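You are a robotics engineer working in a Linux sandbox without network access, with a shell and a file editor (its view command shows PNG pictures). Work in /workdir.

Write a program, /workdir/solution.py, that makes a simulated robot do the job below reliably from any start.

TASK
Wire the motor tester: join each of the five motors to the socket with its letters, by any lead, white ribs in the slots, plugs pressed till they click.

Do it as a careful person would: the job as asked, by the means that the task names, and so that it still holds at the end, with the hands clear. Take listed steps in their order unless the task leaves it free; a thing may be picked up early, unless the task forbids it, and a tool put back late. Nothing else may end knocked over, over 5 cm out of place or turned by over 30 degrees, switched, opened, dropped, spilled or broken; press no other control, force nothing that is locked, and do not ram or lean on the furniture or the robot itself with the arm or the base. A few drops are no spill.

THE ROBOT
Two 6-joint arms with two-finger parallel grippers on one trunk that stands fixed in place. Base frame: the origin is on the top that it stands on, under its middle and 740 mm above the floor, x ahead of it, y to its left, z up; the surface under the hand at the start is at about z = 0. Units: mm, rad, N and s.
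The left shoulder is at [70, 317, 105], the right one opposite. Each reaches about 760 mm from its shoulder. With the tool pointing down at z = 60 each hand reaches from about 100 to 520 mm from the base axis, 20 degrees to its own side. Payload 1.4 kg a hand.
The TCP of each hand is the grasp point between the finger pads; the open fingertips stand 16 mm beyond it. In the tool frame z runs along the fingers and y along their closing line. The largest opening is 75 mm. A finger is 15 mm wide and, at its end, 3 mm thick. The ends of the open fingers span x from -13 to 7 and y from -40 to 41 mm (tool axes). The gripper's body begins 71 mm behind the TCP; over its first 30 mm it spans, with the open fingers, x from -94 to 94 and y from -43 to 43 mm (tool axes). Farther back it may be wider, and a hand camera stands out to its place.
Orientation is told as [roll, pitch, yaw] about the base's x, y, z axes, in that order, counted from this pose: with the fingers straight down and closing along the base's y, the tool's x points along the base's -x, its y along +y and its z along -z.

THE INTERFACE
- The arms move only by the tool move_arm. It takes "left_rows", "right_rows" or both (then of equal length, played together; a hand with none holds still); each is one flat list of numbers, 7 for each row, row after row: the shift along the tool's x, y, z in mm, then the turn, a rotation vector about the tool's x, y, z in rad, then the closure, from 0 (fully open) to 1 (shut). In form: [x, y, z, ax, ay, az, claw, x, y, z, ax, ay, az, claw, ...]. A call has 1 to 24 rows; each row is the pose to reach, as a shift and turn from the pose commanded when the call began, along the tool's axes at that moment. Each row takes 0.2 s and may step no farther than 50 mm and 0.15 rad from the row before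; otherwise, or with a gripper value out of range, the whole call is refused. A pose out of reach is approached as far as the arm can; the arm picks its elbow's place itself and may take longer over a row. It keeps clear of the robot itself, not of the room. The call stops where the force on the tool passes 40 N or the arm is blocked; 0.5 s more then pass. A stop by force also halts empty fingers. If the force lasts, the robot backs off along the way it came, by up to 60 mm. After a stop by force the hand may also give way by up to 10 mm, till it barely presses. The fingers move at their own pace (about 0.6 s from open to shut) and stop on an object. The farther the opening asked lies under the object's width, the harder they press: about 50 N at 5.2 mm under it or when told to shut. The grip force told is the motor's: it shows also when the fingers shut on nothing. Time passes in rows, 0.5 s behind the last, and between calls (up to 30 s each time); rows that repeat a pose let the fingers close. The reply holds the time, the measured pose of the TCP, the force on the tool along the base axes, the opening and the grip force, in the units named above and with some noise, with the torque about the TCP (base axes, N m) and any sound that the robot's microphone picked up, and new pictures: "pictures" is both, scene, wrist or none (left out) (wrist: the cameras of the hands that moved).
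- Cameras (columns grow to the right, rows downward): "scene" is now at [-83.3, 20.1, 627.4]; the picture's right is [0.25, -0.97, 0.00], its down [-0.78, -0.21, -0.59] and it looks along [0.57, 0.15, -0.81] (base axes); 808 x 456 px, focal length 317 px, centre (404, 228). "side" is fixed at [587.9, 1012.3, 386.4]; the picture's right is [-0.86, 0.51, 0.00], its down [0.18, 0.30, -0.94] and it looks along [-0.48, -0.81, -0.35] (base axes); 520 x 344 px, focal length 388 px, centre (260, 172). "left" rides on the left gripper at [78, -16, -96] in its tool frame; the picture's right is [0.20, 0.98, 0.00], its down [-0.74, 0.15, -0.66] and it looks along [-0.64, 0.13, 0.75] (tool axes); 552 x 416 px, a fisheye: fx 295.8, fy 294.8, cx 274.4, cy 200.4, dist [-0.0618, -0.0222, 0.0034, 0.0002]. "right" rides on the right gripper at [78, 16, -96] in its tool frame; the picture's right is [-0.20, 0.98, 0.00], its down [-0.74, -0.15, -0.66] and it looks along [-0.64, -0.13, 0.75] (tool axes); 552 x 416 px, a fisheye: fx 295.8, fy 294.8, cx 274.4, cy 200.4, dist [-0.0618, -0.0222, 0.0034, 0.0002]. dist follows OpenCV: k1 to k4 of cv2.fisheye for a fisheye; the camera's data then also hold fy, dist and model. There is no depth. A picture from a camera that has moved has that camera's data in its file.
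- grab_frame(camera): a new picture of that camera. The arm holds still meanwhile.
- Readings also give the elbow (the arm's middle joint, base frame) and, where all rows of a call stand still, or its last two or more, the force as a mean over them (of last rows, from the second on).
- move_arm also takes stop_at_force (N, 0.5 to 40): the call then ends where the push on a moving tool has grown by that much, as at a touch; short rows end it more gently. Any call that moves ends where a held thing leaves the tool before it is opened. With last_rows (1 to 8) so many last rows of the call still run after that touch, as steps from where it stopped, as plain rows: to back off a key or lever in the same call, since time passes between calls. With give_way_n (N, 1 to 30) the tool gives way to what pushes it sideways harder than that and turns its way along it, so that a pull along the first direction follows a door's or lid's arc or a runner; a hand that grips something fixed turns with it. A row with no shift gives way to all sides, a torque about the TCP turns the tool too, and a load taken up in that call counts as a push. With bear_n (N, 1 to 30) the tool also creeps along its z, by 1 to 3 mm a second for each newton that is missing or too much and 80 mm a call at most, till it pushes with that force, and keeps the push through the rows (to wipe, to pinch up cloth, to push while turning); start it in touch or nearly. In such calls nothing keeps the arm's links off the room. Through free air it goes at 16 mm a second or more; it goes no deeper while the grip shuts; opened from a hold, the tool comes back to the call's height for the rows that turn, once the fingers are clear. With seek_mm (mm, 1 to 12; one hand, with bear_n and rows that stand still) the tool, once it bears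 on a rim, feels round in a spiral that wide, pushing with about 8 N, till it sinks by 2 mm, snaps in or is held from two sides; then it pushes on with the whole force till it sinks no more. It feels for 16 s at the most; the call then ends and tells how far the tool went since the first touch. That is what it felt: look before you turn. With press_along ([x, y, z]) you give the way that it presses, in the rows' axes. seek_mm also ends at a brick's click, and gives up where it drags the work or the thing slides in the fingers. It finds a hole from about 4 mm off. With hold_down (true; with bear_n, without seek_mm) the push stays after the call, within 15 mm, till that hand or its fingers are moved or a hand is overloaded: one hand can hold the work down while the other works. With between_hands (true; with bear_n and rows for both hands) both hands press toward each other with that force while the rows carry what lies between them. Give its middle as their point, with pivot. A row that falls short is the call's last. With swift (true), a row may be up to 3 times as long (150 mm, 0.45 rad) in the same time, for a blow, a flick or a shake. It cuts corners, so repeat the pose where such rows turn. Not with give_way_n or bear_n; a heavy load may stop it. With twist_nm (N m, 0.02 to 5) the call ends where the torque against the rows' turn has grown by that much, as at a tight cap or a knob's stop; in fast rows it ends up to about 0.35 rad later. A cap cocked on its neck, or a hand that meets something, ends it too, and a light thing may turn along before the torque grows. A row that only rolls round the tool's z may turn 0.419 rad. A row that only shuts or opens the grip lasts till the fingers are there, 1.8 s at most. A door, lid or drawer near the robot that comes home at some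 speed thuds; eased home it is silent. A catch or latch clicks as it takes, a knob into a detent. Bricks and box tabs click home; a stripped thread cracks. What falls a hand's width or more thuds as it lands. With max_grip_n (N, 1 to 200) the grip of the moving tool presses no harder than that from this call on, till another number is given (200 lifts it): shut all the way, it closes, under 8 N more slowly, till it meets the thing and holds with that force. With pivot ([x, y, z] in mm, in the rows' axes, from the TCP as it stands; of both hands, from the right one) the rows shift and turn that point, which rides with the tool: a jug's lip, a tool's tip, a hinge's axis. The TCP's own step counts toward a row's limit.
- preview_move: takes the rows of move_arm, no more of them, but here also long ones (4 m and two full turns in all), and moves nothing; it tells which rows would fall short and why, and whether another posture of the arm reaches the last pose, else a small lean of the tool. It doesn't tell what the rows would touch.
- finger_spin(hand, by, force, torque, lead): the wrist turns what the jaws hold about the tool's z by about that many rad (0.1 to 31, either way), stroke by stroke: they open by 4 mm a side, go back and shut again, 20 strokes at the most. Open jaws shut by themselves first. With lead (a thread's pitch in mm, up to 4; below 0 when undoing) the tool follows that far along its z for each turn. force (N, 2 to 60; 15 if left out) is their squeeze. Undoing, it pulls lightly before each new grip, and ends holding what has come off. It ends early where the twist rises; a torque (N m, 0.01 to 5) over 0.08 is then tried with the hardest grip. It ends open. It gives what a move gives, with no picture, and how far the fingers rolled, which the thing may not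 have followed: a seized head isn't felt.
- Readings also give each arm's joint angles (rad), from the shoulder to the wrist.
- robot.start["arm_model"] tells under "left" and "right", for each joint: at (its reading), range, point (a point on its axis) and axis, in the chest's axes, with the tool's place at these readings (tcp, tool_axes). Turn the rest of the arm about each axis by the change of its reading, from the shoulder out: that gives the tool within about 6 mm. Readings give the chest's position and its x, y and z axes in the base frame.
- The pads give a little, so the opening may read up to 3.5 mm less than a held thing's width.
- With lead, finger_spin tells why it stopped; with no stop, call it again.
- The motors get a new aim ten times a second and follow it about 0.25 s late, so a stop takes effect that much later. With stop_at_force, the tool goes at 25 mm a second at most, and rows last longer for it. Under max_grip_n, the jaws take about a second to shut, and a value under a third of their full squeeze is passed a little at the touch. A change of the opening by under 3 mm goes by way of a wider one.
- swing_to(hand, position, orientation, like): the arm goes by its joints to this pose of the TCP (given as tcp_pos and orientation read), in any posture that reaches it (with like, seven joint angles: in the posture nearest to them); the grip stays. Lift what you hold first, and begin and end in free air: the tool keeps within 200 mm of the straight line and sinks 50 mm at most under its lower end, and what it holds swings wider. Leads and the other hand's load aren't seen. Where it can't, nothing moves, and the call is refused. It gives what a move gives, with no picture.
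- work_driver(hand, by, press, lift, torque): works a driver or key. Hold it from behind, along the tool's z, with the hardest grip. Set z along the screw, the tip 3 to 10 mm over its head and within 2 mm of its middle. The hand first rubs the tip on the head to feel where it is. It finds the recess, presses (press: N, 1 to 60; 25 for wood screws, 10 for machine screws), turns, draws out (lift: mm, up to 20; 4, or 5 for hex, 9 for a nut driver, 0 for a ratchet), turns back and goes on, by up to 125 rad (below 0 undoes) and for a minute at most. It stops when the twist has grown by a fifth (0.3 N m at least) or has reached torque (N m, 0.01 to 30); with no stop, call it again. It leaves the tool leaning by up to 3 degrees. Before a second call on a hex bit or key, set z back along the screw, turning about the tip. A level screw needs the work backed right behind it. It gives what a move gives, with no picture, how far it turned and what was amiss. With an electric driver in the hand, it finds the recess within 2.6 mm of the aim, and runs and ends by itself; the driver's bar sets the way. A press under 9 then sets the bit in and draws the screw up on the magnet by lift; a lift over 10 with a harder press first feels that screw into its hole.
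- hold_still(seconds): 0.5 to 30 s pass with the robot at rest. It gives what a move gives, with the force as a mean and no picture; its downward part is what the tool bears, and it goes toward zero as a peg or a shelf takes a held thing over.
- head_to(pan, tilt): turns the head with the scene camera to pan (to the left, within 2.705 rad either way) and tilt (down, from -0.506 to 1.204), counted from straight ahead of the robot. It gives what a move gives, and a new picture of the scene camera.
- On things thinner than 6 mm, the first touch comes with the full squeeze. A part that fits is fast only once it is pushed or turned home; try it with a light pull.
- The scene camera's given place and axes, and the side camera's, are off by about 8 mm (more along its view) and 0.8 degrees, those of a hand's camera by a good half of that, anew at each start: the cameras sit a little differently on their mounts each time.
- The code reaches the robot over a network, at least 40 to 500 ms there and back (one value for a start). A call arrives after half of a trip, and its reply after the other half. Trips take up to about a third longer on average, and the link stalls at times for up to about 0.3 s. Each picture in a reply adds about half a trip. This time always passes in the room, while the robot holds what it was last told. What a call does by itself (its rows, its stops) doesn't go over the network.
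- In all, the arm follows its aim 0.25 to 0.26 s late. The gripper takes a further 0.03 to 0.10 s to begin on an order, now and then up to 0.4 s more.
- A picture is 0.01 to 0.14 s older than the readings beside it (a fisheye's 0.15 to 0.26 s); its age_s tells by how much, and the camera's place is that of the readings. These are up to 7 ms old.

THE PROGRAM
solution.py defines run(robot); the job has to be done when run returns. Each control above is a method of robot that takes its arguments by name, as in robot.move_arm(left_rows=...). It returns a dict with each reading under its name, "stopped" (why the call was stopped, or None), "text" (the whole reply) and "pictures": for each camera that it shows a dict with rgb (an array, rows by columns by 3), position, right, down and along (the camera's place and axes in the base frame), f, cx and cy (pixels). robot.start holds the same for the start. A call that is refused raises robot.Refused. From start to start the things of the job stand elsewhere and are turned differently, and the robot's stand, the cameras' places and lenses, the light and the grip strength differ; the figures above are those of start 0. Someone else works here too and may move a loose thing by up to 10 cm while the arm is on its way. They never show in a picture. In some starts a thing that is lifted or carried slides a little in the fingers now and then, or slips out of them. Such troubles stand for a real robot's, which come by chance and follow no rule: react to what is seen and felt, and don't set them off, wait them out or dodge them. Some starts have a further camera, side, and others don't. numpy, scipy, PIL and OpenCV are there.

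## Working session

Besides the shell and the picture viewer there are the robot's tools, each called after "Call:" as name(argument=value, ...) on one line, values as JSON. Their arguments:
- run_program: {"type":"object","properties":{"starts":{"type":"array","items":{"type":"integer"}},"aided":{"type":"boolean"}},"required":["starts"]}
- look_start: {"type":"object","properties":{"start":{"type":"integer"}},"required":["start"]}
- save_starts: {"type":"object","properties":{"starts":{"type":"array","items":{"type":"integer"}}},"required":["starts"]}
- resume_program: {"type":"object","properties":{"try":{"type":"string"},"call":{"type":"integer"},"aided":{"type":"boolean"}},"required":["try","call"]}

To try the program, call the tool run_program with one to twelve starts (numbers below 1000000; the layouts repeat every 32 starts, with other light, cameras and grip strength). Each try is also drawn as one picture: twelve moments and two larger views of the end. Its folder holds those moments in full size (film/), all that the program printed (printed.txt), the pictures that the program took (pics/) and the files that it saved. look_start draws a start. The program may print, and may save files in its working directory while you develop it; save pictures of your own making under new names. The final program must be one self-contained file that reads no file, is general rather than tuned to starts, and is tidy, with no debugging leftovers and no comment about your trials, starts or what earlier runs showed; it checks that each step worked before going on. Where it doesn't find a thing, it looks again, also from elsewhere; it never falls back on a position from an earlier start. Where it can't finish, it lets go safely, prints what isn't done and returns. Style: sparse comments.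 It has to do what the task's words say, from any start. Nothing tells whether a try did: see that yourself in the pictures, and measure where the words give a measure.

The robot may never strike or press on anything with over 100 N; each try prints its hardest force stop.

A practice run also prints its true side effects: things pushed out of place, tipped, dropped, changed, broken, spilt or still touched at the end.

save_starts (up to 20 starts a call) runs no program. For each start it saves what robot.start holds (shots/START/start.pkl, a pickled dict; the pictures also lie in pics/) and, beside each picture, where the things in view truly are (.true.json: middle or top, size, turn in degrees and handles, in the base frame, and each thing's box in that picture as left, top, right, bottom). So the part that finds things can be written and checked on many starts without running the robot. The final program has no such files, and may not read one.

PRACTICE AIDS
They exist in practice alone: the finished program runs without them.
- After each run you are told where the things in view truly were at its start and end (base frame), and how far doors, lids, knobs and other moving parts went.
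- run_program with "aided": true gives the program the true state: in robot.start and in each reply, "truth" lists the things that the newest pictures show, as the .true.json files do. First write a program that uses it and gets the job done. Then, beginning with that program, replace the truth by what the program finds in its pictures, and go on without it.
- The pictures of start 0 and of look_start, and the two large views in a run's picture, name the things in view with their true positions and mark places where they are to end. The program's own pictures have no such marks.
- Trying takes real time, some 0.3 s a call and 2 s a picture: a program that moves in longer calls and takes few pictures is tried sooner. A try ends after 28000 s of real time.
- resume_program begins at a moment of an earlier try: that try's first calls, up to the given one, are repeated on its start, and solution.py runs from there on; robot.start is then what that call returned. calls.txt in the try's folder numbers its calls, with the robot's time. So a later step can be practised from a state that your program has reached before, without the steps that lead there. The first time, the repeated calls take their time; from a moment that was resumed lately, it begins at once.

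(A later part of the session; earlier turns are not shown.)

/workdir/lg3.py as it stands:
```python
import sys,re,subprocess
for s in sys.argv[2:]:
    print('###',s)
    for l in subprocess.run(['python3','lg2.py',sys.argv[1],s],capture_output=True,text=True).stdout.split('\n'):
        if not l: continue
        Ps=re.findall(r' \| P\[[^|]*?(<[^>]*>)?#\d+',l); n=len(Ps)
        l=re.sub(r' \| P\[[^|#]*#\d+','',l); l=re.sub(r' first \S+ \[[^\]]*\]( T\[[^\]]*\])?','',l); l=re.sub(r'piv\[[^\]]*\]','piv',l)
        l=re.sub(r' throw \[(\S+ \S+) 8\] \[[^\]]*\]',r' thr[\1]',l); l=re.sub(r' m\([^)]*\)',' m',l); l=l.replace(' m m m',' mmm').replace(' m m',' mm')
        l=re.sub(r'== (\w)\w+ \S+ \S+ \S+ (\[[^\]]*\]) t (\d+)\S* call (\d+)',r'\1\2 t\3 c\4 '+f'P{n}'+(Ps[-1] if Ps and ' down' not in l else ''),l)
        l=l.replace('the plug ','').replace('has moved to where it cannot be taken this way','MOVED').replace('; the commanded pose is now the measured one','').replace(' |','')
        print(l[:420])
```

Call:
run_program(starts=[2,10,0,6,14,3,5,22], aided=true)

```text
start 2: the program ran to its end; ended at 1019 s after 376 calls; force stops 1, the hardest at 40 N; side effects: pressed on the robot itself with the arm or base; picture: runs/030_start2/film.png
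truly, at the start (base frame, mm): red-plugged lead middle [256.0, 494.0, 3.0]; red lead plug middle [187.0, 412.0, 6.0], turned -29.0 degrees; red lead plug middle [225.0, 391.0, 6.0], turned -29.0 degrees; blue-plugged lead middle [337.0, 539.0, 3.0]; blue lead plug middle [275.0, 450.0, 6.0], turned -28.0 degrees; blue lead plug middle [315.0, 434.0, 6.0], turned -22.0 degrees; green-plugged lead middle [497.0, 502.0, 3.0]; green lead plug middle [438.0, 411.0, 6.0], turned -22.0 degrees; green lead plug middle [478.0, 395.0, 6.0], turned -22.0 degrees; yellow-plugged lead middle [188.0, -124.0, 3.0]; yellow lead plug middle [122.0, -38.0, 6.0], turned -154.0 degrees; yellow lead plug middle [161.0, -19.0, 6.0], turned -154.0 degrees; orange-plugged lead middle [340.0, -168.0, 3.0]; orange lead plug middle [276.0, -81.0, 6.0], turned -155.0 degrees; orange lead plug middle [316.0, -62.0, 6.0], turned -155.0 degrees; ring gear middle [290.0, -365.0, 14.0], turned -90.0 degrees
truly, at the end (base frame, mm): red-plugged lead middle [247.0, 361.0, 18.0]; red lead plug middle [302.0, 337.0, 14.0], turned 146.0 degrees; red lead plug middle [227.0, 397.0, 8.0], turned 94.0 degrees; blue-plugged lead middle [366.0, 316.0, 14.0]; blue lead plug middle [325.0, 288.0, 16.0], turned 142.0 degrees; blue lead plug middle [295.0, 431.0, 6.0], turned 48.0 degrees; green-plugged lead middle [218.0, 506.0, 4.0]; green lead plug middle [133.0, 427.0, 6.0], turned 121.0 degrees; green lead plug middle [202.0, 495.0, 8.0], turned -111.0 degrees; yellow-plugged lead middle [188.0, -124.0, 3.0]; yellow lead plug middle [122.0, -38.0, 6.0], turned -154.0 degrees; yellow lead plug middle [161.0, -19.0, 6.0], turned -154.0 degrees; orange-plugged lead middle [343.0, 91.0, 74.0]; orange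 lead plug middle [242.0, 70.0, 50.0], turned -89.0 degrees; orange lead plug middle [352.0, 170.0, 69.0], turned -90.0 degrees; ring gear middle [290.0, -365.0, 14.0], turned -90.0 degrees
seated 2 t 1018.3

start 10: the program ran to its end; ended at 1002 s after 391 calls; force stops 0; side effects: none; picture: runs/030_start10/film.png
truly, at the start (base frame, mm): red-plugged lead middle [107.0, 504.0, 3.0]; red lead plug middle [106.0, 396.0, 6.0], turned 11.0 degrees; red lead plug middle [149.0, 404.0, 6.0], turned 11.0 degrees; blue-plugged lead middle [233.0, 548.0, 3.0]; blue lead plug middle [266.0, 445.0, 6.0], turned 29.0 degrees; blue lead plug middle [304.0, 467.0, 6.0], turned 29.0 degrees; green-plugged lead middle [399.0, 550.0, 3.0]; green lead plug middle [362.0, 448.0, 6.0], turned -8.0 degrees; green lead plug middle [406.0, 442.0, 6.0], turned -8.0 degrees; yellow-plugged lead middle [72.0, -66.0, 3.0]; yellow lead plug middle [85.0, 42.0, 6.0], turned 161.0 degrees; yellow lead plug middle [126.0, 28.0, 6.0], turned 161.0 degrees; orange-plugged lead middle [184.0, -118.0, 3.0]; orange lead plug middle [169.0, -11.0, 6.0], turned 176.0 degrees; orange lead plug middle [213.0, -14.0, 6.0], turned 176.0 degrees; ring gear middle [290.0, -315.0, 14.0], turned -90.0 degrees
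truly, at the end (base frame, mm): red-plugged lead middle [346.0, 336.0, 79.0]; red lead plug middle [242.0, 320.0, 48.0], turned -90.0 degrees; red lead plug middle [352.0, 290.0, 69.0], turned -90.0 degrees; blue-plugged lead middle [344.0, 230.0, 73.0]; blue lead plug middle [242.0, 270.0, 48.0], turned -90.0 degrees; blue lead plug middle [352.0, 150.0, 69.0], turned -91.0 degrees; green-plugged lead middle [371.0, 397.0, 46.0]; green lead plug middle [254.0, 481.0, 8.0], turned 148.0 degrees; green lead plug middle [352.0, 360.0, 69.0], turned -90.0 degrees; yellow-plugged lead middle [72.0, -66.0, 3.0]; yellow lead plug middle [85.0, 42.0, 6.0], turned 161.0 degrees; yellow lead plug middle [126.0, 28.0, 6.0], turned 161.0 degrees; orange-plugged lead middle [344.0, 142.0, 80.0]; orange lead plug middle [242.0, 120.0, 48.0], turned -91.0 degrees; orange lead plug middle [352.0, 220.0, 69.0], turned -91.0 degrees; ring gear middle [290.0, -315.0, 14.0], turned -90.0 degrees
seated 7 t 1001.1

start 0: the program ran to its end; ended at 1022 s after 373 calls; force stops 0; side effects: none; picture: runs/030_start0/film.png
truly, at the start (base frame, mm): red-plugged lead middle [182.0, 601.0, 3.0]; red lead plug middle [186.0, 494.0, 6.0], turned 14.0 degrees; red lead plug middle [229.0, 504.0, 6.0], turned 14.0 degrees; blue-plugged lead middle [299.0, 609.0, 3.0]; blue lead plug middle [278.0, 503.0, 6.0], turned 0.0 degrees; blue lead plug middle [322.0, 503.0, 6.0], turned 0.0 degrees; green-plugged lead middle [399.0, 597.0, 3.0]; green lead plug middle [386.0, 489.0, 6.0], turned 5.0 degrees; green lead plug middle [430.0, 493.0, 6.0], turned 5.0 degrees; yellow-plugged lead middle [126.0, 26.0, 3.0]; yellow lead plug middle [103.0, 132.0, 6.0],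 turned -179.0 degrees; yellow lead plug middle [147.0, 132.0, 6.0], turned -179.0 degrees; orange-plugged lead middle [343.0, -84.0, 3.0]; orange lead plug middle [336.0, 24.0, 6.0], turned 172.0 degrees; orange lead plug middle [380.0, 18.0, 6.0], turned 172.0 degrees; ring gear middle [290.0, -265.0, 14.0], turned -90.0 degrees
truly, at the end (base frame, mm): red-plugged lead middle [343.0, 291.0, 82.0]; red lead plug middle [242.0, 320.0, 49.0], turned -90.0 degrees; red lead plug middle [353.0, 200.0, 70.0], turned -89.0 degrees; blue-plugged lead middle [269.0, 432.0, 36.0]; blue lead plug middle [352.0, 410.0, 69.0], turned -90.0 degrees; blue lead plug middle [181.0, 516.0, 10.0], turned 152.0 degrees; green-plugged lead middle [399.0, 597.0, 3.0]; green lead plug middle [386.0, 489.0, 6.0], turned 5.0 degrees; green lead plug middle [430.0, 493.0, 6.0], turned 5.0 degrees; yellow-plugged lead middle [126.0, 26.0, 3.0]; yellow lead plug middle [103.0, 132.0, 6.0], turned -179.0 degrees; yellow lead plug middle [147.0, 132.0, 6.0], turned -179.0 degrees; orange-plugged lead middle [344.0, 191.0, 81.0]; orange lead plug middle [242.0, 170.0, 49.0], turned -90.0 degrees; orange lead plug middle [352.0, 270.0, 69.0], turned -90.0 degrees; ring gear middle [290.0, -265.0, 14.0], turned -90.0 degrees
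seated 5 t 1021.4

start 6: the program ran to its end; ended at 1055 s after 383 calls; force stops 0; side effects: none; picture: runs/030_start6/film.png
truly, at the start (base frame, mm): red-plugged lead middle [213.0, 651.0, 3.0]; red lead plug middle [159.0, 557.0, 6.0], turned -18.0 degrees; red lead plug middle [201.0, 544.0, 6.0], turned -18.0 degrees; blue-plugged lead middle [311.0, 667.0, 3.0]; blue lead plug middle [273.0, 566.0, 6.0], turned -9.0 degrees; blue lead plug middle [317.0, 559.0, 6.0], turned -9.0 degrees; green-plugged lead middle [463.0, 660.0, 3.0]; green lead plug middle [419.0, 561.0, 6.0], turned -12.0 degrees; green lead plug middle [462.0, 552.0, 6.0], turned -12.0 degrees; yellow-plugged lead middle [176.0, -23.0, 3.0]; yellow lead plug middle [127.0, 74.0, 6.0], turned -165.0 degrees; yellow lead plug middle [170.0, 85.0, 6.0], turned -165.0 degrees; orange-plugged lead middle [294.0, -25.0, 3.0]; orange lead plug middle [324.0, 79.0, 6.0], turned 152.0 degrees; orange lead plug middle [363.0, 59.0, 6.0], turned 153.0 degrees; ring gear middle [290.0, -215.0, 14.0], turned -90.0 degrees
truly, at the end (base frame, mm): red-plugged lead middle [342.0, 342.0, 81.0]; red lead plug middle [242.0, 370.0, 49.0], turned -90.0 degrees; red lead plug middle [353.0, 250.0, 71.0], turned -89.0 degrees; blue-plugged lead middle [371.0, 492.0, 39.0]; blue lead plug middle [237.0, 525.0, 10.0], turned -97.0 degrees; blue lead plug middle [352.0, 460.0, 69.0], turned -90.0 degrees; green-plugged lead middle [463.0, 660.0, 3.0]; green lead plug middle [419.0, 561.0, 6.0], turned -12.0 degrees; green lead plug middle [462.0, 552.0, 6.0], turned -12.0 degrees; yellow-plugged lead middle [341.0, 242.0, 72.0]; yellow lead plug middle [242.0, 220.0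, 49.0], turned -90.0 degrees; yellow lead plug middle [352.0, 320.0, 69.0], turned -91.0 degrees; orange-plugged lead middle [295.0, -25.0, 3.0]; orange lead plug middle [328.0, 78.0, 6.0], turned 150.0 degrees; orange lead plug middle [363.0, 59.0, 6.0], turned 153.0 degrees; ring gear middle [290.0, -215.0, 14.0], turned -90.0 degrees
seated 5 t 1053.2

start 14: the program ran to its end; ended at 1019 s after 363 calls; force stops 0; side effects: none; picture: runs/030_start14/film.png
truly, at the start (base frame, mm): red-plugged lead middle [111.0, 543.0, 3.0]; red lead plug middle [41.0, 461.0, 6.0], turned -28.0 degrees; red lead plug middle [80.0, 440.0, 6.0], turned -28.0 degrees; blue-plugged lead middle [256.0, 550.0, 4.0]; blue lead plug middle [219.0, 445.0, 6.0], turned -11.0 degrees; blue lead plug middle [249.0, 450.0, 6.0], turned -18.0 degrees; green-plugged lead middle [314.0, 546.0, 4.0]; green lead plug middle [306.0, 442.0, 6.0], turned 9.0 degrees; green lead plug middle [348.0, 441.0, 6.0], turned 9.0 degrees; yellow-plugged lead middle [143.0, -159.0, 3.0]; yellow lead plug middle [122.0, -53.0, 6.0], turned 180.0 degrees; yellow lead plug middle [166.0, -53.0, 6.0], turned 180.0 degrees; orange-plugged lead middle [388.0, -98.0, 3.0]; orange lead plug middle [325.0, -11.0, 6.0], turned -156.0 degrees; orange lead plug middle [365.0, 7.0, 6.0], turned -156.0 degrees; ring gear middle [240.0, -315.0, 14.0], turned -90.0 degrees
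truly, at the end (base frame, mm): red-plugged lead middle [350.0, 69.0, 44.0]; red lead plug middle [303.0, 80.0, 70.0], turned -91.0 degrees; red lead plug middle [240.0, 12.0, 10.0], turned -70.0 degrees; blue-plugged lead middle [219.0, 387.0, 45.0]; blue lead plug middle [134.0, 403.0, 13.0], turned 49.0 degrees; blue lead plug middle [302.0, 360.0, 69.0], turned -90.0 degrees; green-plugged lead middle [249.0, 445.0, 4.0]; green lead plug middle [351.0, 419.0, 6.0], turned -109.0 degrees; green lead plug middle [352.0, 445.0, 8.0], turned -85.0 degrees; yellow-plugged lead middle [294.0, 140.0, 76.0]; yellow lead plug middle [192.0, 120.0, 49.0], turned -90.0 degrees; yellow lead plug middle [302.0, 220.0, 69.0], turned -91.0 degrees; orange-plugged lead middle [388.0, -99.0, 3.0]; orange lead plug middle [326.0, -10.0, 6.0], turned -158.0 degrees; orange lead plug middle [365.0, 7.0, 6.0], turned -156.0 degrees; ring gear middle [240.0, -315.0, 14.0], turned -90.0 degrees
seated 4 t 1018.2

start 3: the program ran to its end; ended at 1031 s after 384 calls; force stops 0; side effects: rig blue lead b is still touched; rig blue lead is still touched; rig yellow lead is still touched; picture: runs/030_start3/film.png
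truly, at the start (base frame, mm): red-plugged lead middle [138.0, 647.0, 3.0]; red lead plug middle [126.0, 540.0, 6.0], turned 6.0 degrees; red lead plug middle [170.0, 544.0, 6.0], turned 6.0 degrees; blue-plugged lead middle [167.0, 588.0, 12.0]; blue lead plug middle [127.0, 489.0, 6.0], turned -4.0 degrees; blue lead plug middle [171.0, 486.0, 6.0], turned -4.0 degrees; green-plugged lead middle [309.0, 613.0, 3.0]; green lead plug middle [339.0, 509.0, 6.0], turned 28.0 degrees; green lead plug middle [378.0, 529.0, 6.0], turned 28.0 degrees; yellow-plugged lead middle [68.0, -59.0, 3.0]; yellow lead plug middle [62.0, 49.0, 6.0], turned 172.0 degrees; yellow lead plug middle [105.0, 43.0, 6.0], turned 172.0 degrees; orange-plugged lead middle [386.0, -90.0, 3.0]; orange lead plug middle [317.0, -7.0, 6.0], turned -152.0 degrees; orange lead plug middle [356.0, 14.0, 6.0], turned -152.0 degrees; wiring chart middle [542.0, 284.0, 133.0], turned -94.0 degrees
truly, at the end (base frame, mm): red-plugged lead middle [138.0, 647.0, 3.0]; red lead plug middle [126.0, 540.0, 6.0], turned 6.0 degrees; red lead plug middle [170.0, 544.0, 6.0], turned 6.0 degrees; blue-plugged lead middle [106.0, 306.0, 42.0]; blue lead plug middle [118.0, 369.0, 6.0], turned -171.0 degrees; blue lead plug middle [29.0, 244.0, 17.0], turned 60.0 degrees; green-plugged lead middle [309.0, 613.0, 3.0]; green lead plug middle [339.0, 509.0, 6.0], turned 28.0 degrees; green lead plug middle [378.0, 529.0, 6.0], turned 28.0 degrees; yellow-plugged lead middle [299.0, 76.0, 81.0]; yellow lead plug middle [275.0, 72.0, 12.0], turned -163.0 degrees; yellow lead plug middle [301.0, 130.0, 70.0], turned -88.0 degrees; orange-plugged lead middle [386.0, -90.0, 3.0]; orange lead plug middle [317.0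, -7.0, 6.0], turned -152.0 degrees; orange lead plug middle [356.0, 14.0, 6.0], turned -152.0 degrees; ring gear middle [240.0, -265.0, 14.0], turned -90.0 degrees
seated 0 t 1030.3

start 5: the program ran to its end; ended at 1004 s after 350 calls; force stops 0; side effects: none; picture: runs/030_start5/film.png
truly, at the start (base frame, mm): red-plugged lead middle [48.0, 638.0, 3.0]; red lead plug middle [85.0, 536.0, 6.0], turned 32.0 degrees; red lead plug middle [122.0, 560.0, 6.0], turned 32.0 degrees; blue-plugged lead middle [198.0, 654.0, 3.0]; blue lead plug middle [179.0, 548.0, 6.0], turned 2.0 degrees; blue lead plug middle [223.0, 549.0, 6.0], turned 2.0 degrees; green-plugged lead middle [362.0, 684.0, 3.0]; green lead plug middle [323.0, 582.0, 6.0], turned -10.0 degrees; green lead plug middle [366.0, 575.0, 6.0], turned -10.0 degrees; yellow-plugged lead middle [96.0, 71.0, 3.0]; yellow lead plug middle [58.0, 172.0, 6.0], turned -171.0 degrees; yellow lead plug middle [101.0, 179.0, 6.0], turned -171.0 degrees; orange-plugged lead middle [244.0, -13.0, 3.0]; orange lead plug middle [216.0, 92.0, 6.0], turned -177.0 degrees; orange lead plug middle [260.0, 94.0, 6.0], turned -177.0 degrees; wiring chart middle [546.0, 229.0, 133.0], turned -89.0 degrees
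truly, at the end (base frame, mm): red-plugged lead middle [333.0, 499.0, 42.0]; red lead plug middle [217.0, 571.0, 8.0], turned -136.0 degrees; red lead plug middle [302.0, 460.0, 69.0], turned -90.0 degrees; blue-plugged lead middle [291.0, 343.0, 79.0]; blue lead plug middle [192.0, 370.0, 49.0], turned -90.0 degrees; blue lead plug middle [303.0, 250.0, 71.0], turned -89.0 degrees; green-plugged lead middle [362.0, 684.0, 3.0]; green lead plug middle [323.0, 583.0, 6.0], turned -9.0 degrees; green lead plug middle [366.0, 575.0, 6.0], turned -10.0 degrees; yellow-plugged lead middle [142.0, 87.0, 4.0]; yellow lead plug middle [63.0, 166.0, 6.0], turned -145.0 degrees; yellow lead plug middle [106.0, 185.0, 7.0], turned -149.0 degrees; orange-plugged lead middle [267.0, 133.0, 40.0]; orange lead plug middle [155.0, 86.0, 6.0], turned 43.0 degrees; orange lead plug middle [302.0, 180.0, 69.0], turned -90.0 degrees; ring gear middle [240.0, -215.0, 14.0], turned -90.0 degrees
seated 4 t 1003.6

start 22: the program ran to its end; ended at 1025 s after 328 calls; force stops 0; side effects: none; picture: runs/030_start22/film.png
truly, at the start (base frame, mm): red-plugged lead middle [37.0, 526.0, 3.0]; red lead plug middle [81.0, 427.0, 6.0], turned 36.0 degrees; red lead plug middle [116.0, 452.0, 6.0], turned 36.0 degrees; blue-plugged lead middle [270.0, 604.0, 3.0]; blue lead plug middle [263.0, 497.0, 6.0], turned 8.0 degrees; blue lead plug middle [307.0, 503.0, 6.0], turned 8.0 degrees; green-plugged lead middle [475.0, 603.0, 3.0]; green lead plug middle [457.0, 496.0, 6.0], turned 2.0 degrees; green lead plug middle [501.0, 498.0, 6.0], turned 2.0 degrees; yellow-plugged lead middle [161.0, -61.0, 3.0]; yellow lead plug middle [166.0, 47.0, 6.0], turned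 165.0 degrees; yellow lead plug middle [208.0, 36.0, 6.0], turned 165.0 degrees; orange-plugged lead middle [295.0, -95.0, 3.0]; orange lead plug middle [292.0, 13.0, 6.0], turned 170.0 degrees; orange lead plug middle [335.0, 6.0, 6.0], turned 170.0 degrees; ring gear middle [290.0, -265.0, 14.0], turned -90.0 degrees
truly, at the end (base frame, mm): red-plugged lead middle [432.0, 188.0, 72.0]; red lead plug middle [352.0, 130.0, 69.0], turned -90.0 degrees; blue-plugged lead middle [391.0, 429.0, 43.0]; blue lead plug middle [270.0, 468.0, 10.0], turned -108.0 degrees; blue lead plug middle [352.0, 409.0, 70.0], turned -91.0 degrees; green-plugged lead middle [475.0, 603.0, 3.0]; green lead plug middle [457.0, 496.0, 6.0], turned 2.0 degrees; green lead plug middle [501.0, 498.0, 6.0], turned 2.0 degrees; yellow-plugged lead middle [341.0, 192.0, 74.0]; yellow lead plug middle [242.0, 170.0, 49.0], turned -91.0 degrees; yellow lead plug middle [352.0, 270.0, 69.0], turned -90.0 degrees; orange-plugged lead middle [295.0, -95.0, 3.0]; orange lead plug middle [297.0, 12.0, 6.0], turned 165.0 degrees; orange lead plug middle [335.0, 6.0, 6.0], turned 170.0 degrees; ring gear middle [290.0, -265.0, 14.0], turned -90.0 degrees; gear retainer middle [264.0, -395.0, 5.0], turned -45.0 degrees
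seated 4 t 1023.3
```

```bash
cd /workdir && sed -i "s/l=re.sub(r' throw .*\$/l=re.sub(r' throw \\\\[(\\\\S+ \\\\S+) 145\\\\] \\\\[[^\\\\]]*\\\\]',r' thr[\\\\1]',l); l=re.sub(r' m\\\\([^)]*\\\\)',' m',l); l=l.replace(' m m m',' mmm').replace(' m m',' mm'); l=re.sub(r' felt (\\\\S+) lag.*?mid \\\\[[^\\\\]]*\\\\]',r' f\\\\1',l); l=re.sub(r' creep lag \\\\[[^\\\\]]*\\\\] err \\\\[[^\\\\]]*\\\\]','',l); l=re.sub(r' light (\\\\S+) \\\\[[^\\\\]]*\\\\]',r' l\\\\1',l); l=re.sub(r'( H\\\\S+( m0\\\\.\\\\d+)?(\\\\(T[^)]*\\\\))?)+ m\\\\b',' m',l)/" lg3.py && python3 lg3.py 030 10 0 6
```

```text
### 10
b[] t31 c9 P2 G0.0 s65r0 n.89 n.92 down[-0 1 2]s65<7 247 6 y29 t90> H14,19s65 F4(T12,18) pivg2 wall[-1 -1 -1]0 t13> H-3,29s2 F4(T-2,29) thr[-125 225] H-4,29s2(T-3,29) f-.0 m l3.5 OK[0 0 -11] rise1/0.79
b[m0] t93 c33 P1<-43 228 8 y162 t88> G1.78 s100r1 n.90 n.91 !! MOVED
b[m0] t109 c38 P1 G2.75 s100r1 n.90 n.91 down[-1 -1 1]s100<-43 228 8 y162 t88> H15,8s100r1 F7(T14,11) pivg2 wall[-3 -2 2]-89 t24> H-7,27s6r1 F6(T-8,29) f1.3 m l4.1 OK[-1 1 -11] rise1/0.80
b[m0 b1] t163 c60 P0 rise2/0.87 POP H-0,20s0(T1,19) f-1.1 m m l3.2 OK[2 2 -11] rise3/0.81
o[] t200 c75 P2 G0.42 s95r0 n.94 n.95 down[0 1 1]s95<-84 -234 6 y176 t90> H16,10s95 F7(T15,11) pivg2 wall[-1 3 2]180 t12> H-4,29s-1 F7(T-4,28) thr[-125 -225] H-4,29s-1(T-3,28) f-.8 m l3.6 OK[1 2 -12] rise5/0.80
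o[m4] t259 c97 P3 G1.57 s95r2 n.86 n.87 down[-0 0 1]s95<-50 -205 8 y-83 t90> H15,8s95r3 F3(T16,9) pivg2 + wall[-3 2 1]-91 t29> H-3,26s14r3 F4(T-6,30) f5.3 m m l2.8 NO[-2 1 -12] H-6,31s12r3(T-6,30) f.4 m m l3.3 NO[-3 0 -10] H-7,30s13r3(T-7,30) f-1.8 m m l2.8 OK[-1 -1 -9] rise2/0.77
o[m4 b4] t376 c141 P0 rise2/0.84 POP H2,20s0(T2,21) f1.0 m l3.9 OK[-0 0 -11] rise2/0.83
r[] t410 c156 P2 G0.2 s75r0 n.83 n.85 down[-0 -1 0]s75<-148 184 6 y11 t90> H13,16s75 F6(T13,15) pivg2 wall[-2 -2 2]0 t10> H-4,28s-3 F7(T-4,28) thr[-125 225] H-4,29s-5(T-3,27) f-1.2 m l3.9 OK[1 -0 -11] rise1/0.78
r[m0] t471 c179 P1<-34 232 9 y-109 t90> G5.64 s100r1 !! lies badly
r[m0] t476 c180 P0 rise2/0.88 POP H-2,20s2(T-1,19) thr[-105 255] H-0,19s5(T0,19) f-.9 m m l3.4 OK[-1 1 -11] rise1/0.86
r[m0] t520 c198 P1 G1.59 s100r1 n.85 n.85 down[0 1 1]s100<-40 258 9 y-117 t90> H15,8s100r1 F5(T14,11) pivg2 wall[-1 3 2]-90 t31> H-4,26s12r1 F5(T-4,27) f.3 m l3.2 OK[-2 1 -10] rise3/0.80
r[m0 b0] t574 c220 P0 rise1/0.85 POP H-0,20s-1(T0,20) f.6 m l1.2 NO[0 -4 -1] H1,21s0(T1,21) f-.4 m m l.4 NO[-0 -5 -0] H1,21s1(T1,21) f.1 m m m m l.5 NO[-2 -1 -0] H1,21s1(T1,21) f.3 m m l1.1 NO[-3 -2 -1] H1,21s2(T1,21) f-.2 m m l.8 NO[-2 -2 -1] !! does not click lay [3.9 271.9 35.7] [-.4 .8 .4]
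r[b0] t676 c258 P3 G2.47 s85r1 n.84 n.87 down[-2 2 2]s95<-17 259 10 y115 t90> H15,13s95r1 F7(T16,14) pivg2 wall[-4 -2 2]-89 t19> H-5,30s6r1 F4(T-5,31) f1.0 m m l4.1 OK[-1 2 -12] rise-1/0.77
g[] t739 c283 P2 G0.35 s90r0 n.92 n.94 down[0 1 0]s90<109 222 6 y-8 t90> H18,12s90 F5(T17,12) pivg2 wall[0 -2 -2]0 t4> H-2,29s-3 F6(T-0,28) thr[-125 225] H-2,29s-5(T-1,28) f-1.9 m l3.5 OK[1 1 -11] rise1/0.81
g[m0] t803 c306 P1<-41 234 8 y159 t89> G4.9 s100r1 !! lies badly
g[m0] t808 c307 P0 rise0/0.86 !! the fingers stand 1.9 mm apart
g[] t825 c313 P1 G1.48 s-5r0 n.87 n.91 down[0 -0 -1]s-5<55 140 71 y-90 t1> POP H-1,18s-5 F5(T-0,18) thr[-105 255] H-1,19s-3(T-1,18) f-1.6 m l3.2 OK[1 1 -11] rise-1/0.79
g[m0] t865 c330 P0 rise2/0.77 rise3/0.75 rise-1/0.77 rise0/0.79 rise0/0.74 rise0/0.75 rise-0/0.72 rise-1/0.76 rise-1/0.78 rise-1/0.73 rise-0/0.85 rise-2/0.82 rise-0/0.87 rise-1/0.85 rise0/0.88 rise-1/0.85 rise1/0.85 rise2/0.83 rise2/0.91 rise-0/0.80 rise0/0.87 rise-2/0.80 rise1/0.84 rise2/0.76
g[m0] t987 c386 P2<-43 261 8 y148 t85> G1.82 s95r1 END seated 7 t 1001.1
### 0
r[] t30 c9 P2 G0.57 s100r0 n.86 n.86 down[-1 -2 2]s100<-68 234 6 y14 t90> H16,10s100 F7(T14,14) pivg2 wall[-0 -2 2]0 t8> H-4,30s-5 F6(T-3,28) thr[-125 225] H-3,30s-4(T-3,28) f-1.7 m m l3.6 OK[2 1 -11] rise0/0.73
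r[m0] t92 c33 P1 G1.77 s100r1 n.85 n.87 down[0 1 2]s100<-40 233 11 y-123 t81> H18,11s100r1 F9(T15,14) pivg2 wall[1 -2 0]-90 t15> H-6,30s2r1 F5(T-4,30) f-1.0 m m l3.2 OK[-1 2 -10] rise4/0.79
r[m0 b1] t150 c56 P0 rise2/0.85 POP H-3,20s-1(T-1,17) f-1.6 m m l3.4 OK[1 1 -10] rise1/0.77
o[] t185 c70 P2 G0.28 s85r0 n.92 n.94 down[1 1 1]s85<83 -252 6 y172 t90> H16,13s85 F7(T15,13) pivg6 wall[-1 3 2]-180 t11> H-2,29s3 F5(T-3,28) thr[-125 -225] H-2,29s4(T-2,28) f-.6 m m l3.5 OK[1 1 -10] rise5/0.79
o[m4] t246 c93 P3<-43 -226 8 y-39 t90> G5.49 s-95r0 unusable !! lies badly
o[m4] t265 c97 P0 rise4/0.86 POP H0,19s5(T2,18) thr[-105 -255] H1,18s8(T1,18) f-.5 m m l3.6 OK[1 1 -11] rise3/0.79
o[m4] t309 c113 P3<-44 -241 8 y-58 t90> G5.29 s-85r0 unusable !! lies badly
o[m4] t327 c117 P0 rise1/0.85 POP H0,18s2(T1,17) thr[-140 -210] H1,18s2(T1,17) f.1 m l4.0 OK[1 1 -10] rise3/0.78
o[m4] t371 c134 P3<-5 -230 8 y27 t89> G6.36 s-75r1 unusable !! lies badly
o[m4] t391 c139 P0 rise4/0.84 POP H2,22s5(T2,21) thr[-80 -230] H2,22s7(T2,21) f-.9 m l3.5 OK[0 1 -11] rise-1/0.77
o[m4] t434 c156 P3<-37 -233 8 y22 t89> G5.59 s-90r0 unusable !! lies badly
o[m4] t452 c160 P0 rise1/0.82 POP H1,21s2(T1,21) thr[-125 -225] H1,22s3(T0,21) f.3 m m l3.6 OK[1 2 -11] rise2/0.80
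o[m4] t498 c178 P3 G0.85 s95r3 n.89 n.90 down[0 -0 1]s95<-64 -230 9 y21 t85> H17,8s95r3 F8(T18,8) pivg2 wall[0 2 0]-91 t27> H-3,26s12r3 F5(T-6,30) f3.9 m m l2.7 OK[-0 -1 -10] rise3/0.77
o[m4 b4] t574 c206 P0 rise3/0.83 POP H-1,19s3(T1,16) f-2.6 m m l3.3 OK[0 1 -11] rise1/0.81
b[] t609 c220 P2 G0.14 s75r0 n.88 n.88 down[-1 1 1]s75<25 233 6 y0 t90> H14,15s75 F6(T14,14) pivg2 wall[-0 -2 1]0 t11> H-4,28s-3 F6(T-4,29) thr[-125 225] H-4,28s-3(T-4,28) f.2 m l4.0 OK[2 0 -10] rise1/0.76
b[m0] t670 c243 P3 G2.54 s100r1 n.86 n.88 down[0 -1 1]s100<-44 234 9 y-108 t90> H18,7s100r1 F7(T15,11) pivg2 wall[-1 -2 1]-90 t21> H-4,26s6r1 F4(T-6,29) f4.8 m m l3.1 OK[-1 2 -10] rise6/0.82
b[m0 b0] t745 c270 P0 rise1/0.85 POP H-1,20s0(T0,18) f-2.0 m m m m l1.0 NO[-2 -2 -1] H0,18s0(T1,18) f.0 m m l.8 NO[-3 -1 -1] H0,18s0(T0,17) f.0 m m l.6 NO[-3 -0 -1] H0,18s0(T1,18) f-.0 m m m l.8 NO[-3 -1 -1] H0,18s0(T0,18) f.1 m m l.8 NO[-2 -1 -1] !! does not click lay [-153.9 259.6 33.8] [.9 -.1 -.4]
b[b0] t847 c309 P3 G0.95 s65r1 n.82 n.83 down[0 -0 -1]s60<-153 268 10 y108 t76> !! the fingers closed to .0 mm
b[b0] t886 c320 P0 rise0/0.85 POP H0,20s-2(T1,19) thr[-105 255] H0,20s0(T1,18) f-1.5 m l2.5 OK[1 1 -10] rise0/0.77
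b[m0] t927 c337 P1<-121 272 11 y170 t81> G5.4 s-65r1 unusable !! lies badly
b[m0] t932 c338 P0 rise1/0.83 POP H-0,18s-1(T1,17) thr[-150 210] H0,18s0(T1,17) f-.4 m l4.0 OK[1 0 -11] rise0/0.73
b[m0] t971 c354 P2<-150 233 10 y180 t77> G5.4 s-65r1 unusable !! lies badly
b[m0] t980 c356 P0 rise0/0.85 POP H-2,18s1(T-1,16) thr[-80 230] H-2,17s0(T-1,16) f-1.7 m l2.7 OK[1 -0 -10] rise1/0.77
b[m0] t1016 c370 P0 END seated 5 t 1021.4
### 6
r[] t19 c6 P2 G0.45 s95r0 n.85 n.85 down[1 1 2]s95<-96 224 6 y-18 t90> H17,12s95 F6(T15,15) pivg2 wall[-0 -3 1]0 t5> H-3,30s-4 F7(T-2,28) thr[-125 225] H-3,30s-4(T-0,28) f-3.2 m l3.6 OK[2 0 -12] rise1/0.81
r[m0] t79 c28 P3 G1.41 s100r1 n.87 n.87 down[1 2 11]s100<-40 226 8 y164 t89> !! something is in the way of the hand
r[m0] t121 c41 P2 G2.53 s100r1 n.87 n.87 down[-2 2 10]s100<-40 226 8 y164 t89> !! something is in the way of the hand
r[m0] t150 c51 P0 rise1/0.88 POP H-1,22s1(T-1,21) thr[-105 255] H-1,22s1(T-0,21) f-.5 m l3.0 OK[1 1 -11] rise-1/0.86
r[m0] t190 c67 P1 G3.83 s100r1 n.86 n.86 down[2 1 8]s100<-47 238 10 y-109 t90> !! something is in the way of the hand
r[m0] t210 c75 P1<-47 238 9 y-109 t90> G4.71 s100r1 !! lies badly
r[m0] t215 c76 P0 rise1/0.87 POP H-2,21s-1(T-1,20) thr[-150 210] H-1,20s-1(T-1,21) f.1 m m l2.8 OK[1 0 -11] rise2/0.84
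r[m0] t261 c94 P2 G1.13 s100r1 n.86 n.89 down[1 0 2]s100<-64 205 9 y168 t85> H17,8s100r1 F5(T17,9) pivg2 wall[-1 -0 6]-90 t17> H-4,27s3r1 F5(T-5,29) f1.5 m l2.5 OK[-1 2 -11] rise2/0.81
r[m0 b1] t322 c117 P0 rise1/0.87 POP H-1,20s0(T-0,19) f-1.5 m m m l4.2 OK[1 1 -11] rise-0/0.84
y[] t366 c134 P2 G0.5 s95r0 n.94 n.96 down[0 -3 1]s95<-127 -235 6 y-165 t90> H20,10s95 F8(T20,10) pivg2 wall[1 3 -0]180 t8> H0,29s2 F4(T-1,31) thr[-125 -225] H0,29s2(T-0,31) f2.5 m l4.3 OK[1 1 -11] rise0/0.82
y[m4] t429 c156 P1<-36 -234 8 y-70 t90> G6.57 s-110r1 unusable !! lies badly
y[m4] t433 c157 P0 rise2/0.87 POP H-2,21s0(T-1,20) thr[-105 -255] H-1,20s1(T-1,19) f-.2 m l3.4 OK[1 1 -11] rise1/0.79
y[m4] t477 c173 P1 G1.52 s100r3 n.91 n.88 down[0 -1 1]s100<-40 -243 8 y-68 t90> H16,8s100r3 F6(T14,12) pivg2 wall[-2 -9 -5]-92 t49> H3,26s19r3 F6(T3,24) f-3.0 m l2.3 NO[-1 -0 -10] H3,26s32r3(T4,24) f-.5 m l2.2 NO[-2 0 -12] !! does not click lay [-129.9 -212.6 37.6] [-.7 -.6 .4]
y[m4] t564 c205 P1 G0.4 s65r3 n.90 n.88 down[0 -0 -1]s65<-76 -208 10 y-23 t74> H15,14s65r3 F6(T15,14) pivg2 wall[0 3 1]-90 t17> H-4,22s-1r3 F6(T-5,28) f3.3 m m m l3.7 OK[-0 -1 -11] rise0/0.78
y[m4 b4] t623 c226 P0 rise1/0.83 POP H0,20s-1(T1,19) f-.6 m m m l3.6 OK[1 1 -11] rise-0/0.79
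b[] t666 c243 P2 G0.31 s85r0 n.88 n.90 down[0 -0 0]s85<20 239 6 y-9 t90> H16,13s85 F6(T15,13) pivg2 wall[0 -2 6]0 t6> H-3,29s-4 F7(T-2,27) thr[-125 225] H-3,30s-4(T-2,27) f-1.4 m l4.5 OK[2 0 -12] rise-1/0.79
b[m0] t729 c264 P1<-45 223 10 y-104 t90> G5.49 s100r1 !! lies badly
b[m0] t733 c265 P0 rise0/0.85 POP H1,22s-1(T2,22) thr[-105 255] H1,22s0(T2,22) f.3 m m m l3.8 OK[1 0 -11] rise-0/0.82
b[m0] t782 c283 P1<-32 240 10 y-112 t90> G5.77 s100r1 !! lies badly
b[m0] t787 c284 P0 rise0/0.88 POP H2,22s0(T2,23) thr[-150 210] H2,22s0(T2,23) f.6 m l3.6 OK[0 1 -11] rise-0/0.81
b[m0] t830 c301 P1<-52 198 10 y-95 t90> G7.67 s-110r3 unusable !! lies badly
b[m0] t834 c302 P0 rise0/0.88 POP H-2,19s-2(T-1,20) thr[-80 230] H-1,19s-2(T-2,20) f1.0 m l4.2 OK[0 1 -11] rise1/0.82
b[m0] t876 c318 P1<-22 217 10 y-104 t90> G8.7 s-100r3 unusable !! lies badly
b[m0] t881 c319 P0 rise2/0.89 POP H0,20s2(T0,20) thr[-125 225] H-0,20s2(T1,20) f-.2 m l3.2 OK[1 -0 -11] rise1/0.83
b[m0] t924 c336 P1<-40 224 10 y-105 t90> G6.23 s100r1 !! lies badly
b[m0] t929 c337 P0 rise1/0.89 POP H0,19s1(T-0,19) thr[-105 255] H0,19s0(T0,18) f-.2 m l3.4 OK[1 0 -11] rise-0/0.83
b[m0] t971 c353 P1<-40 243 10 y-111 t90> G4.87 s100r1 n.86 n.88 !! MOVED
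b[m0] t987 c358 P1<-40 243 10 y-111 t90> G5.72 s100r1 n.88 n.88 !! MOVED
b[m0] t1003 c363 P0 rise1/0.88 POP H-0,19s0(T1,18) thr[-150 210] H-0,18s1(T1,18) f-.5 m m l3.6 OK[1 -0 -11] rise-0/0.85
b[m0] t1048 c380 P0 END seated 5 t 1053.2
```

```bash
cd /workdir && python3 lg3.py 030 2 3 | cut -c1-330
```

```text
### 2
r[] t18 c6 P2 G0.66 s95r0 n.85 n.88 down[0 -0 1]s90<-72 221 6 y-29 t90> H17,12s90 F7(T18,11) pivg2 wall[-2 -2 -1]0 t7> H-2,29s-2 F5(T-0,29) thr[-125 225] short 20.95594132738544 stopped in row 5 (left hand): the arm was blocked (upper arm on the robot's body)  !! stopped in row 5 (left hand): the arm was blocked (upper arm on th
r[] t65 c24 P8 G1.94 s65r1 n.85 n.84 down[0 -0 1]s65<-114 282 12 y149 t78> H12,16s65r1 F7(T12,15) pivg2 wall[-2 -1 0]-90 t13> H-5,24s-2r1 F7(T-3,27) thr[-105 255] H-5,25s-2r1(T-4,26) f1.9 m m l3.7 OK[-1 2 -13] rise0/0.71
r[m0] t147 c52 P1 G1.68 s85r1 n.84 n.85 down[-0 -0 2]s90<-86 225 8 y-152 t90> H16,11s90r1 F9(T18,10) pivg2 wall[-1 -2 -0]-90 t5> H-4,26s-8r1 F5(T-3,28) f1.1 m m l2.6 OK[-3 2 -12] rise2/0.78
r[m0 b1] t205 c76 P0 rise1/0.84 POP H-0,20s0(T1,20) H4,20s-4 m0.64(T1,25)#36 f5.4 !! the fingers stand 3.2 mm apart
r[b1] t234 c87 P3<13 16 14 y116 t90> G6.48 s-75r1 unusable !! lies badly
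r[b1] t253 c92 P0 rise-2/0.87 short 4.722793354753413 stopped in row 2 (left hand): the force on the tool passed its limit at 40 N (the readings are from after the stop); the comma !! stopped in row 2 (left hand): the force on the tool passed its limit at 40 N (the readings are from after the stop); the commanded pose is now the
r[b1] t270 c100 P2<13 27 14 y45 t90> G6.58 s-70r1 unusable !! lies badly
r[b1] t280 c102 P0 rise-2/0.86 POP H-3,19s-1(T-2,19) thr[-150 210] short 36.18569127294728 None [-127.1 214.9 292.6] !! out of reach lay [-83.4 228.3 33.5] [-.4 .9 -.4] short 33.19045972325098 None [-58.2 120.5 111.9]
r[] t309 c114 P2 G5.14 s-75r2 unusable n.90 n.75 n.86 n.86 down[0 -1 -1]s-65<-64 191 11 y104 t56> stalled 18.0 !! the fingers closed to 18.0 mm
r[] t337 c126 P2 G6.14 s-70r2 unusable n.88 n.88 down[-0 -0 -0]s-70<-66 193 10 y106 t66> H-17,10s-67r2 F6(T-18,10) !! is held the wrong way lay [-94.4 333.3 17.8] [-.6 .7 -.4]
r[] t361 c136 P2 G5.4 s-65r3 unusable n.71 n.73 down[0 -1 -2]s-65<-78 312 10 y92 t84> H-19,12s-65r3 F7(T-19,12) !! is held the wrong way lay [30.3 340.1 17.8] [-.4 .8 -.4]
o[] t388 c147 P2 G0.42 s95r0 n.95 n.95 down[0 0 1]s95<19 -232 6 y-155 t90> H16,10s95 F6(T20,11) pivg10 wall[-2 1 1]-179 t7> H-2,28s3 F7(T1,28) thr[-125 -225] H-2,28s3(T1,26) f-2.4 m m m l2.6 OK[-0 0 -14] rise3/0.82
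o[m4] t448 c171 P3 G2.54 s100r3 n.90 n.90 down[0 1 -2]s100<-45 -217 8 y-79 t90> H16,5s100r3 F19(T16,9) pivg2 wall[-2 2 -2]-90 t19> H-2,24s10r3 F5(T-2,28) f3.0 m m l3.2 OK[-3 -3 -11] rise5/0.78
o[m4 b4] t523 c197 P0 rise0/0.83 POP H-1,18s8(T1,14) f-2.7 m m l3.1 OK[-1 -0 -13] rise-1/0.86
b[] t558 c212 P3 G5.4 s90r2 unusable n.74 n.77 down[-1 -1 8]s90<-4 269 9 y-14 t101> !! something is in the way of the hand
b[] t593 c223 P4 G1.95 s100r0 n.82 n.83 down[-0 -2 -0]s100<-12 271 9 y-18 t99> H14,10s100 F6(T12,16) pivg2 wall[-3 -2 -1]1 t19> H-8,30s4 F5(T-6,28) thr[-125 225] short 19.912295582963896 None [-110.8 247.3 283.8] swing refused !! out of reach lay [-118 217.3 47.7] [-.5 .8 .4] short 44.64672013869331 None [-73 39.2 96.3] swing re
b[] t649 c245 P0 short 167.84089342865767 None [-64.3 48.8 133.3] !! out of reach
b[] t656 c249 P3 G5.6 s-90r0 unusable n.90 n.91 down[-1 -1 -1]s-90<-69 250 7 y-27 t91> H-17,9s-89 F7(T-17,9) !! is held the wrong way lay [-47.8 207.5 16.6] [.7 -.7 -0]
b[] t698 c262 P3 G6.42 s90r2 unusable n.93 n.93 down[-1 -1 1]s90<-61 220 7 y34 t90> H17,11s90r2 F5(T17,10) !! is held the wrong way lay [5.4 244.2 18.1] [-.3 .9 0]
b[] t740 c278 P3 G7.0 s-65r0 unusable n.88 n.86 down[0 -0 -0]s-65<-2 261 8 y-3 t82> H-15,14s-65 F8(T-14,14) !! is held the wrong way lay [70.7 224.8 17.8] [.5 -.8 -.4]
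b[] t779 c291 P3 G5.24 s-80r0 unusable n.87 n.89 down[-0 0 -1]s-80<58 272 7 y28 t85> H-16,9s-79 F8(T-15,9) !! is held the wrong way lay [71.9 287.2 17.4] [.7 -.7 -.2]
b[] t821 c305 P3 G6.25 s-80r0 unusable n.86 n.88 down[-1 -1 -1]s-75<61 296 7 y18 t87> H-14,10s-77 F7(T-13,12) !! is held the wrong way lay [13.3 311.5 17.6] [.8 -.5 -.2]
b[] t865 c321 P3 G6.67 s-90r0 unusable n.81 n.85 down[0 1 -0]s-80<4 315 6 y26 t89> H-18,13s-77 F6(T-18,14) !! is held the wrong way lay [14.4 246.3 17.5] [.7 -.7 -.2]
g[] t912 c336 P2 G1.12 s95r0 n.90 n.94 down[-0 1 -1]s95<181 225 6 y-22 t90> H18,9s95 F8(T20,10) pivg2 wall[-3 -2 -2]0 t8> H-2,28s-2 F4(T-2,28) thr[-125 225] short 52.04481497146866 stopped in row 3 (left hand): the arm was blocked (upper arm on the robot's body)  swing refused !! stopped in row 3 (left hand): the arm was blocked
g[] t964 c355 P5 G6.4 s-65r3 unusable n.86 n.86 down[-0 -1 0]s-65<-73 320 8 y-76 t90> H-13,15s-65r3 F7(T-13,15) !! is held the wrong way lay [-113.4 331.8 17.8] [-.7 .6 -.4]
g[] t1012 c370 P0 END seated 2 t 1018.3
### 3
b[] t16 c6 P2 G0.49 s100r0 n.90 n.92 down[-0 -0 1]s100<-76 216 6 y-4 t90> H17,9s100 F7(T14,12) pivg2 wall[-1 -2 1]0 t9> H-4,29s-1 F4(T-3,28) thr[-125 225] H-4,29s-1(T-2,28) f-1.4 m m l3.4 OK[0 0 -12] rise-0/0.79
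b[m0] t71 c29 P3 G1.77 s95r1 n.82 n.91 down[0 0 0]s100<-45 240 8 y-105 t90> H18,7s100r1 F6(T16,10) pivg2 wall[-2 -1 -1]-90 t12> H-3,26s-2r1 F6(T-4,29) f2.3 m m m l2.5 OK[-2 3 -11] rise6/0.82
b[m0 b1] t143 c56 P0 rise1/0.82 POP H-3,18s-1(T-2,16) f-1.2 m m l3.4 OK[1 1 -10] rise2/0.81
y[] t176 c72 P2 G0.87 s95r0 n.94 n.96 down[0 -3 1]s95<-142 -227 6 y172 t90> H18,10s95 F8(T17,12) pivg2 wall[4 3 1]-180 t7> H-2,29s-1 F6(T-2,29) thr[-85 -225] H-2,29s-5(T-1,28) f-.3 m m l3.4 OK[2 1 -11] rise2/0.67
y[m4] t234 c95 P1<9 -233 8 y-42 t90> G3.53 s100r3 !! lies badly
y[m4] t239 c96 P0 rise2/0.85 POP H-3,19s0(T-2,18) thr[-85 -255] H-2,18s-1(T-1,18) f-.4 m l3.6 OK[2 1 -10] rise3/0.75
y[m4] t272 c110 P3 G0.89 s100r3 n.88 n.89 down[0 -1 0]s100<-27 -267 8 y-38 t90> H17,6s100r3 F7(T17,9) pivg2 wall[-3 1 -10]-87 t18> POP H-4,25s2r3 F7(T-6,27) f1.0 m l1.0 NO[-1 1 -1] H-5,26s3r3(T-4,26) f-.3 m l3.3 OK[-0 -1 -10] rise2/0.73
y[m4 b4] t347 c140 P0 POP rise0/0.00#63 rise0/0.00#64 rise0/0.00#65 rise0/0.00#66 rise1/0.71 rise0/0.67
b[] t355 c143 P0 rise1/0.73 rise-1/0.66 rise0/0.82 rise-1/0.69 rise-1/0.84 rise-1/0.78
b[] t393 c162 P4<-198 -101 14 y-67 t108> !! is out of reach
b[] t426 c170 P1<-200 -60 9 y-149 t92> !! is out of reach
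b[] t440 c173 P2<-255 -22 8 y15 t96> !! is out of reach
b[] t449 c176 P2<-256 -22 8 y13 t96> !! is out of reach
b[] t455 c178 P1<-261 -20 12 y7 t107> nothing at [-281.1 26.1 6.6] !! is out of reach
b[] t470 c182 P2 THUD G1.62 s95r1 n.90 n.92 down[-1 0 0]s100<2 -10 17 y96 t73> H18,5s100r1 F6(T19,4) pivg2 short 178.90212848738744 stopped in row 4 (left hand): the held thing left the tool [38.1 134.8 196.7] !! stopped in row 4 (left hand): the held thing left the tool
b[] t561 c211 P3<-128 101 6 y-174 t90> nothing at [-234.6 -33.5 7.7] !! is out of reach
b[] t599 c220 P3<-128 101 6 y-174 t90> G7.53 s65r2 unusable short 20.761601135214278 None [-127.4 122.9 73.1] !! out of reach
b[] t625 c227 P0 short 191.29233786687686 None [-54 175.9 294] !! out of reach
y[m4 b4] t637 c232 P0 rise-0/0.80 !! the fingers stand 2.0 mm apart
y[b4] t656 c241 P0 rise-4/0.77 POP H-0,20s-7(T1,19) thr[-100 -210] H1,19s-6(T1,19) f25.5 m m m m l-4.8 NO[-8 5 5] H-4,24s-9(T-1,19) f17.2 m m m m l5.9 NO[-3 5 -11] H-9,30s-10(T-1,19) f-1.1 m m m m l.9 NO[-4 0 -1] H-8,30s-8(T-1,19) f10.0 H-13,37s-6 m0.54(T-0,19)#119 m H-11,36s-5 m0.61(T-1,19)#120 m H-14,38s-7 m0.58(T-0,19)#121 m 
y[] t783 c291 P1 G6.71 s-95r3 unusable n.86 n.88 down[-0 0 2]s-95<66 -200 10 y23 t90> H-22,11s-96r3 F8(T-21,10) !! is held the wrong way lay [57.7 -209.6 22.2] [.9 .5 .1]
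y[] t811 c303 P1 G5.47 s-70r3 unusable n.86 n.81 down[-3 3 1]s-65<55 -231 9 y-165 t90> H-16,15s-68r3 m0.56 F8(T-19,17)#136 !! is held the wrong way lay [19.8 -274.2 17.8] [.9 .3 -.4]
y[] t842 c316 P3 G0.68 s75r1 n.91 n.93 down[-0 -0 2]s75<3 -301 9 y159 t90> H18,14s75r1 F8(T18,15) pivg-10 wall[-0 2 1]90 t12> H-4,25s-8r1 F5(T-5,28) thr[-80 -230] H-5,25s-7r1(T-4,25) f24.5 m m m m l-7.2 NO[6 -18 7] H-13,29s-25r1 m0.57(T-8,24)#150 H-12,28s-25r1 m0.37(T-11,20)#151 f15.2 H-17,34s-25r1 m0.35(T-11,20)#152 m H-19,34s-
y[] t950 c355 P1 G0.76 s60r0 n.92 n.90 down[-0 0 -1]s60<8 -234 16 y-118 t23> H12,13s60 F6(T12,12) pivg2 wall[-1 2 -0]-180 t5> H-1,21s-8 F6(T-2,21) thr[-95 -225] H0,21s-4(T0,20) f22.7 m m m m l-8.2 NO[-9 -6 8] H-6,27s-8 m0.64(T-2,19)#167 f15.0 H-13,32s-21 m0.65(T-2,18)#169 !! has turned in the fingers lay [-98.1 -235.1 40] [-.8 -
y[] t1027 c381 P0 END seated 0 t 1030.3
```

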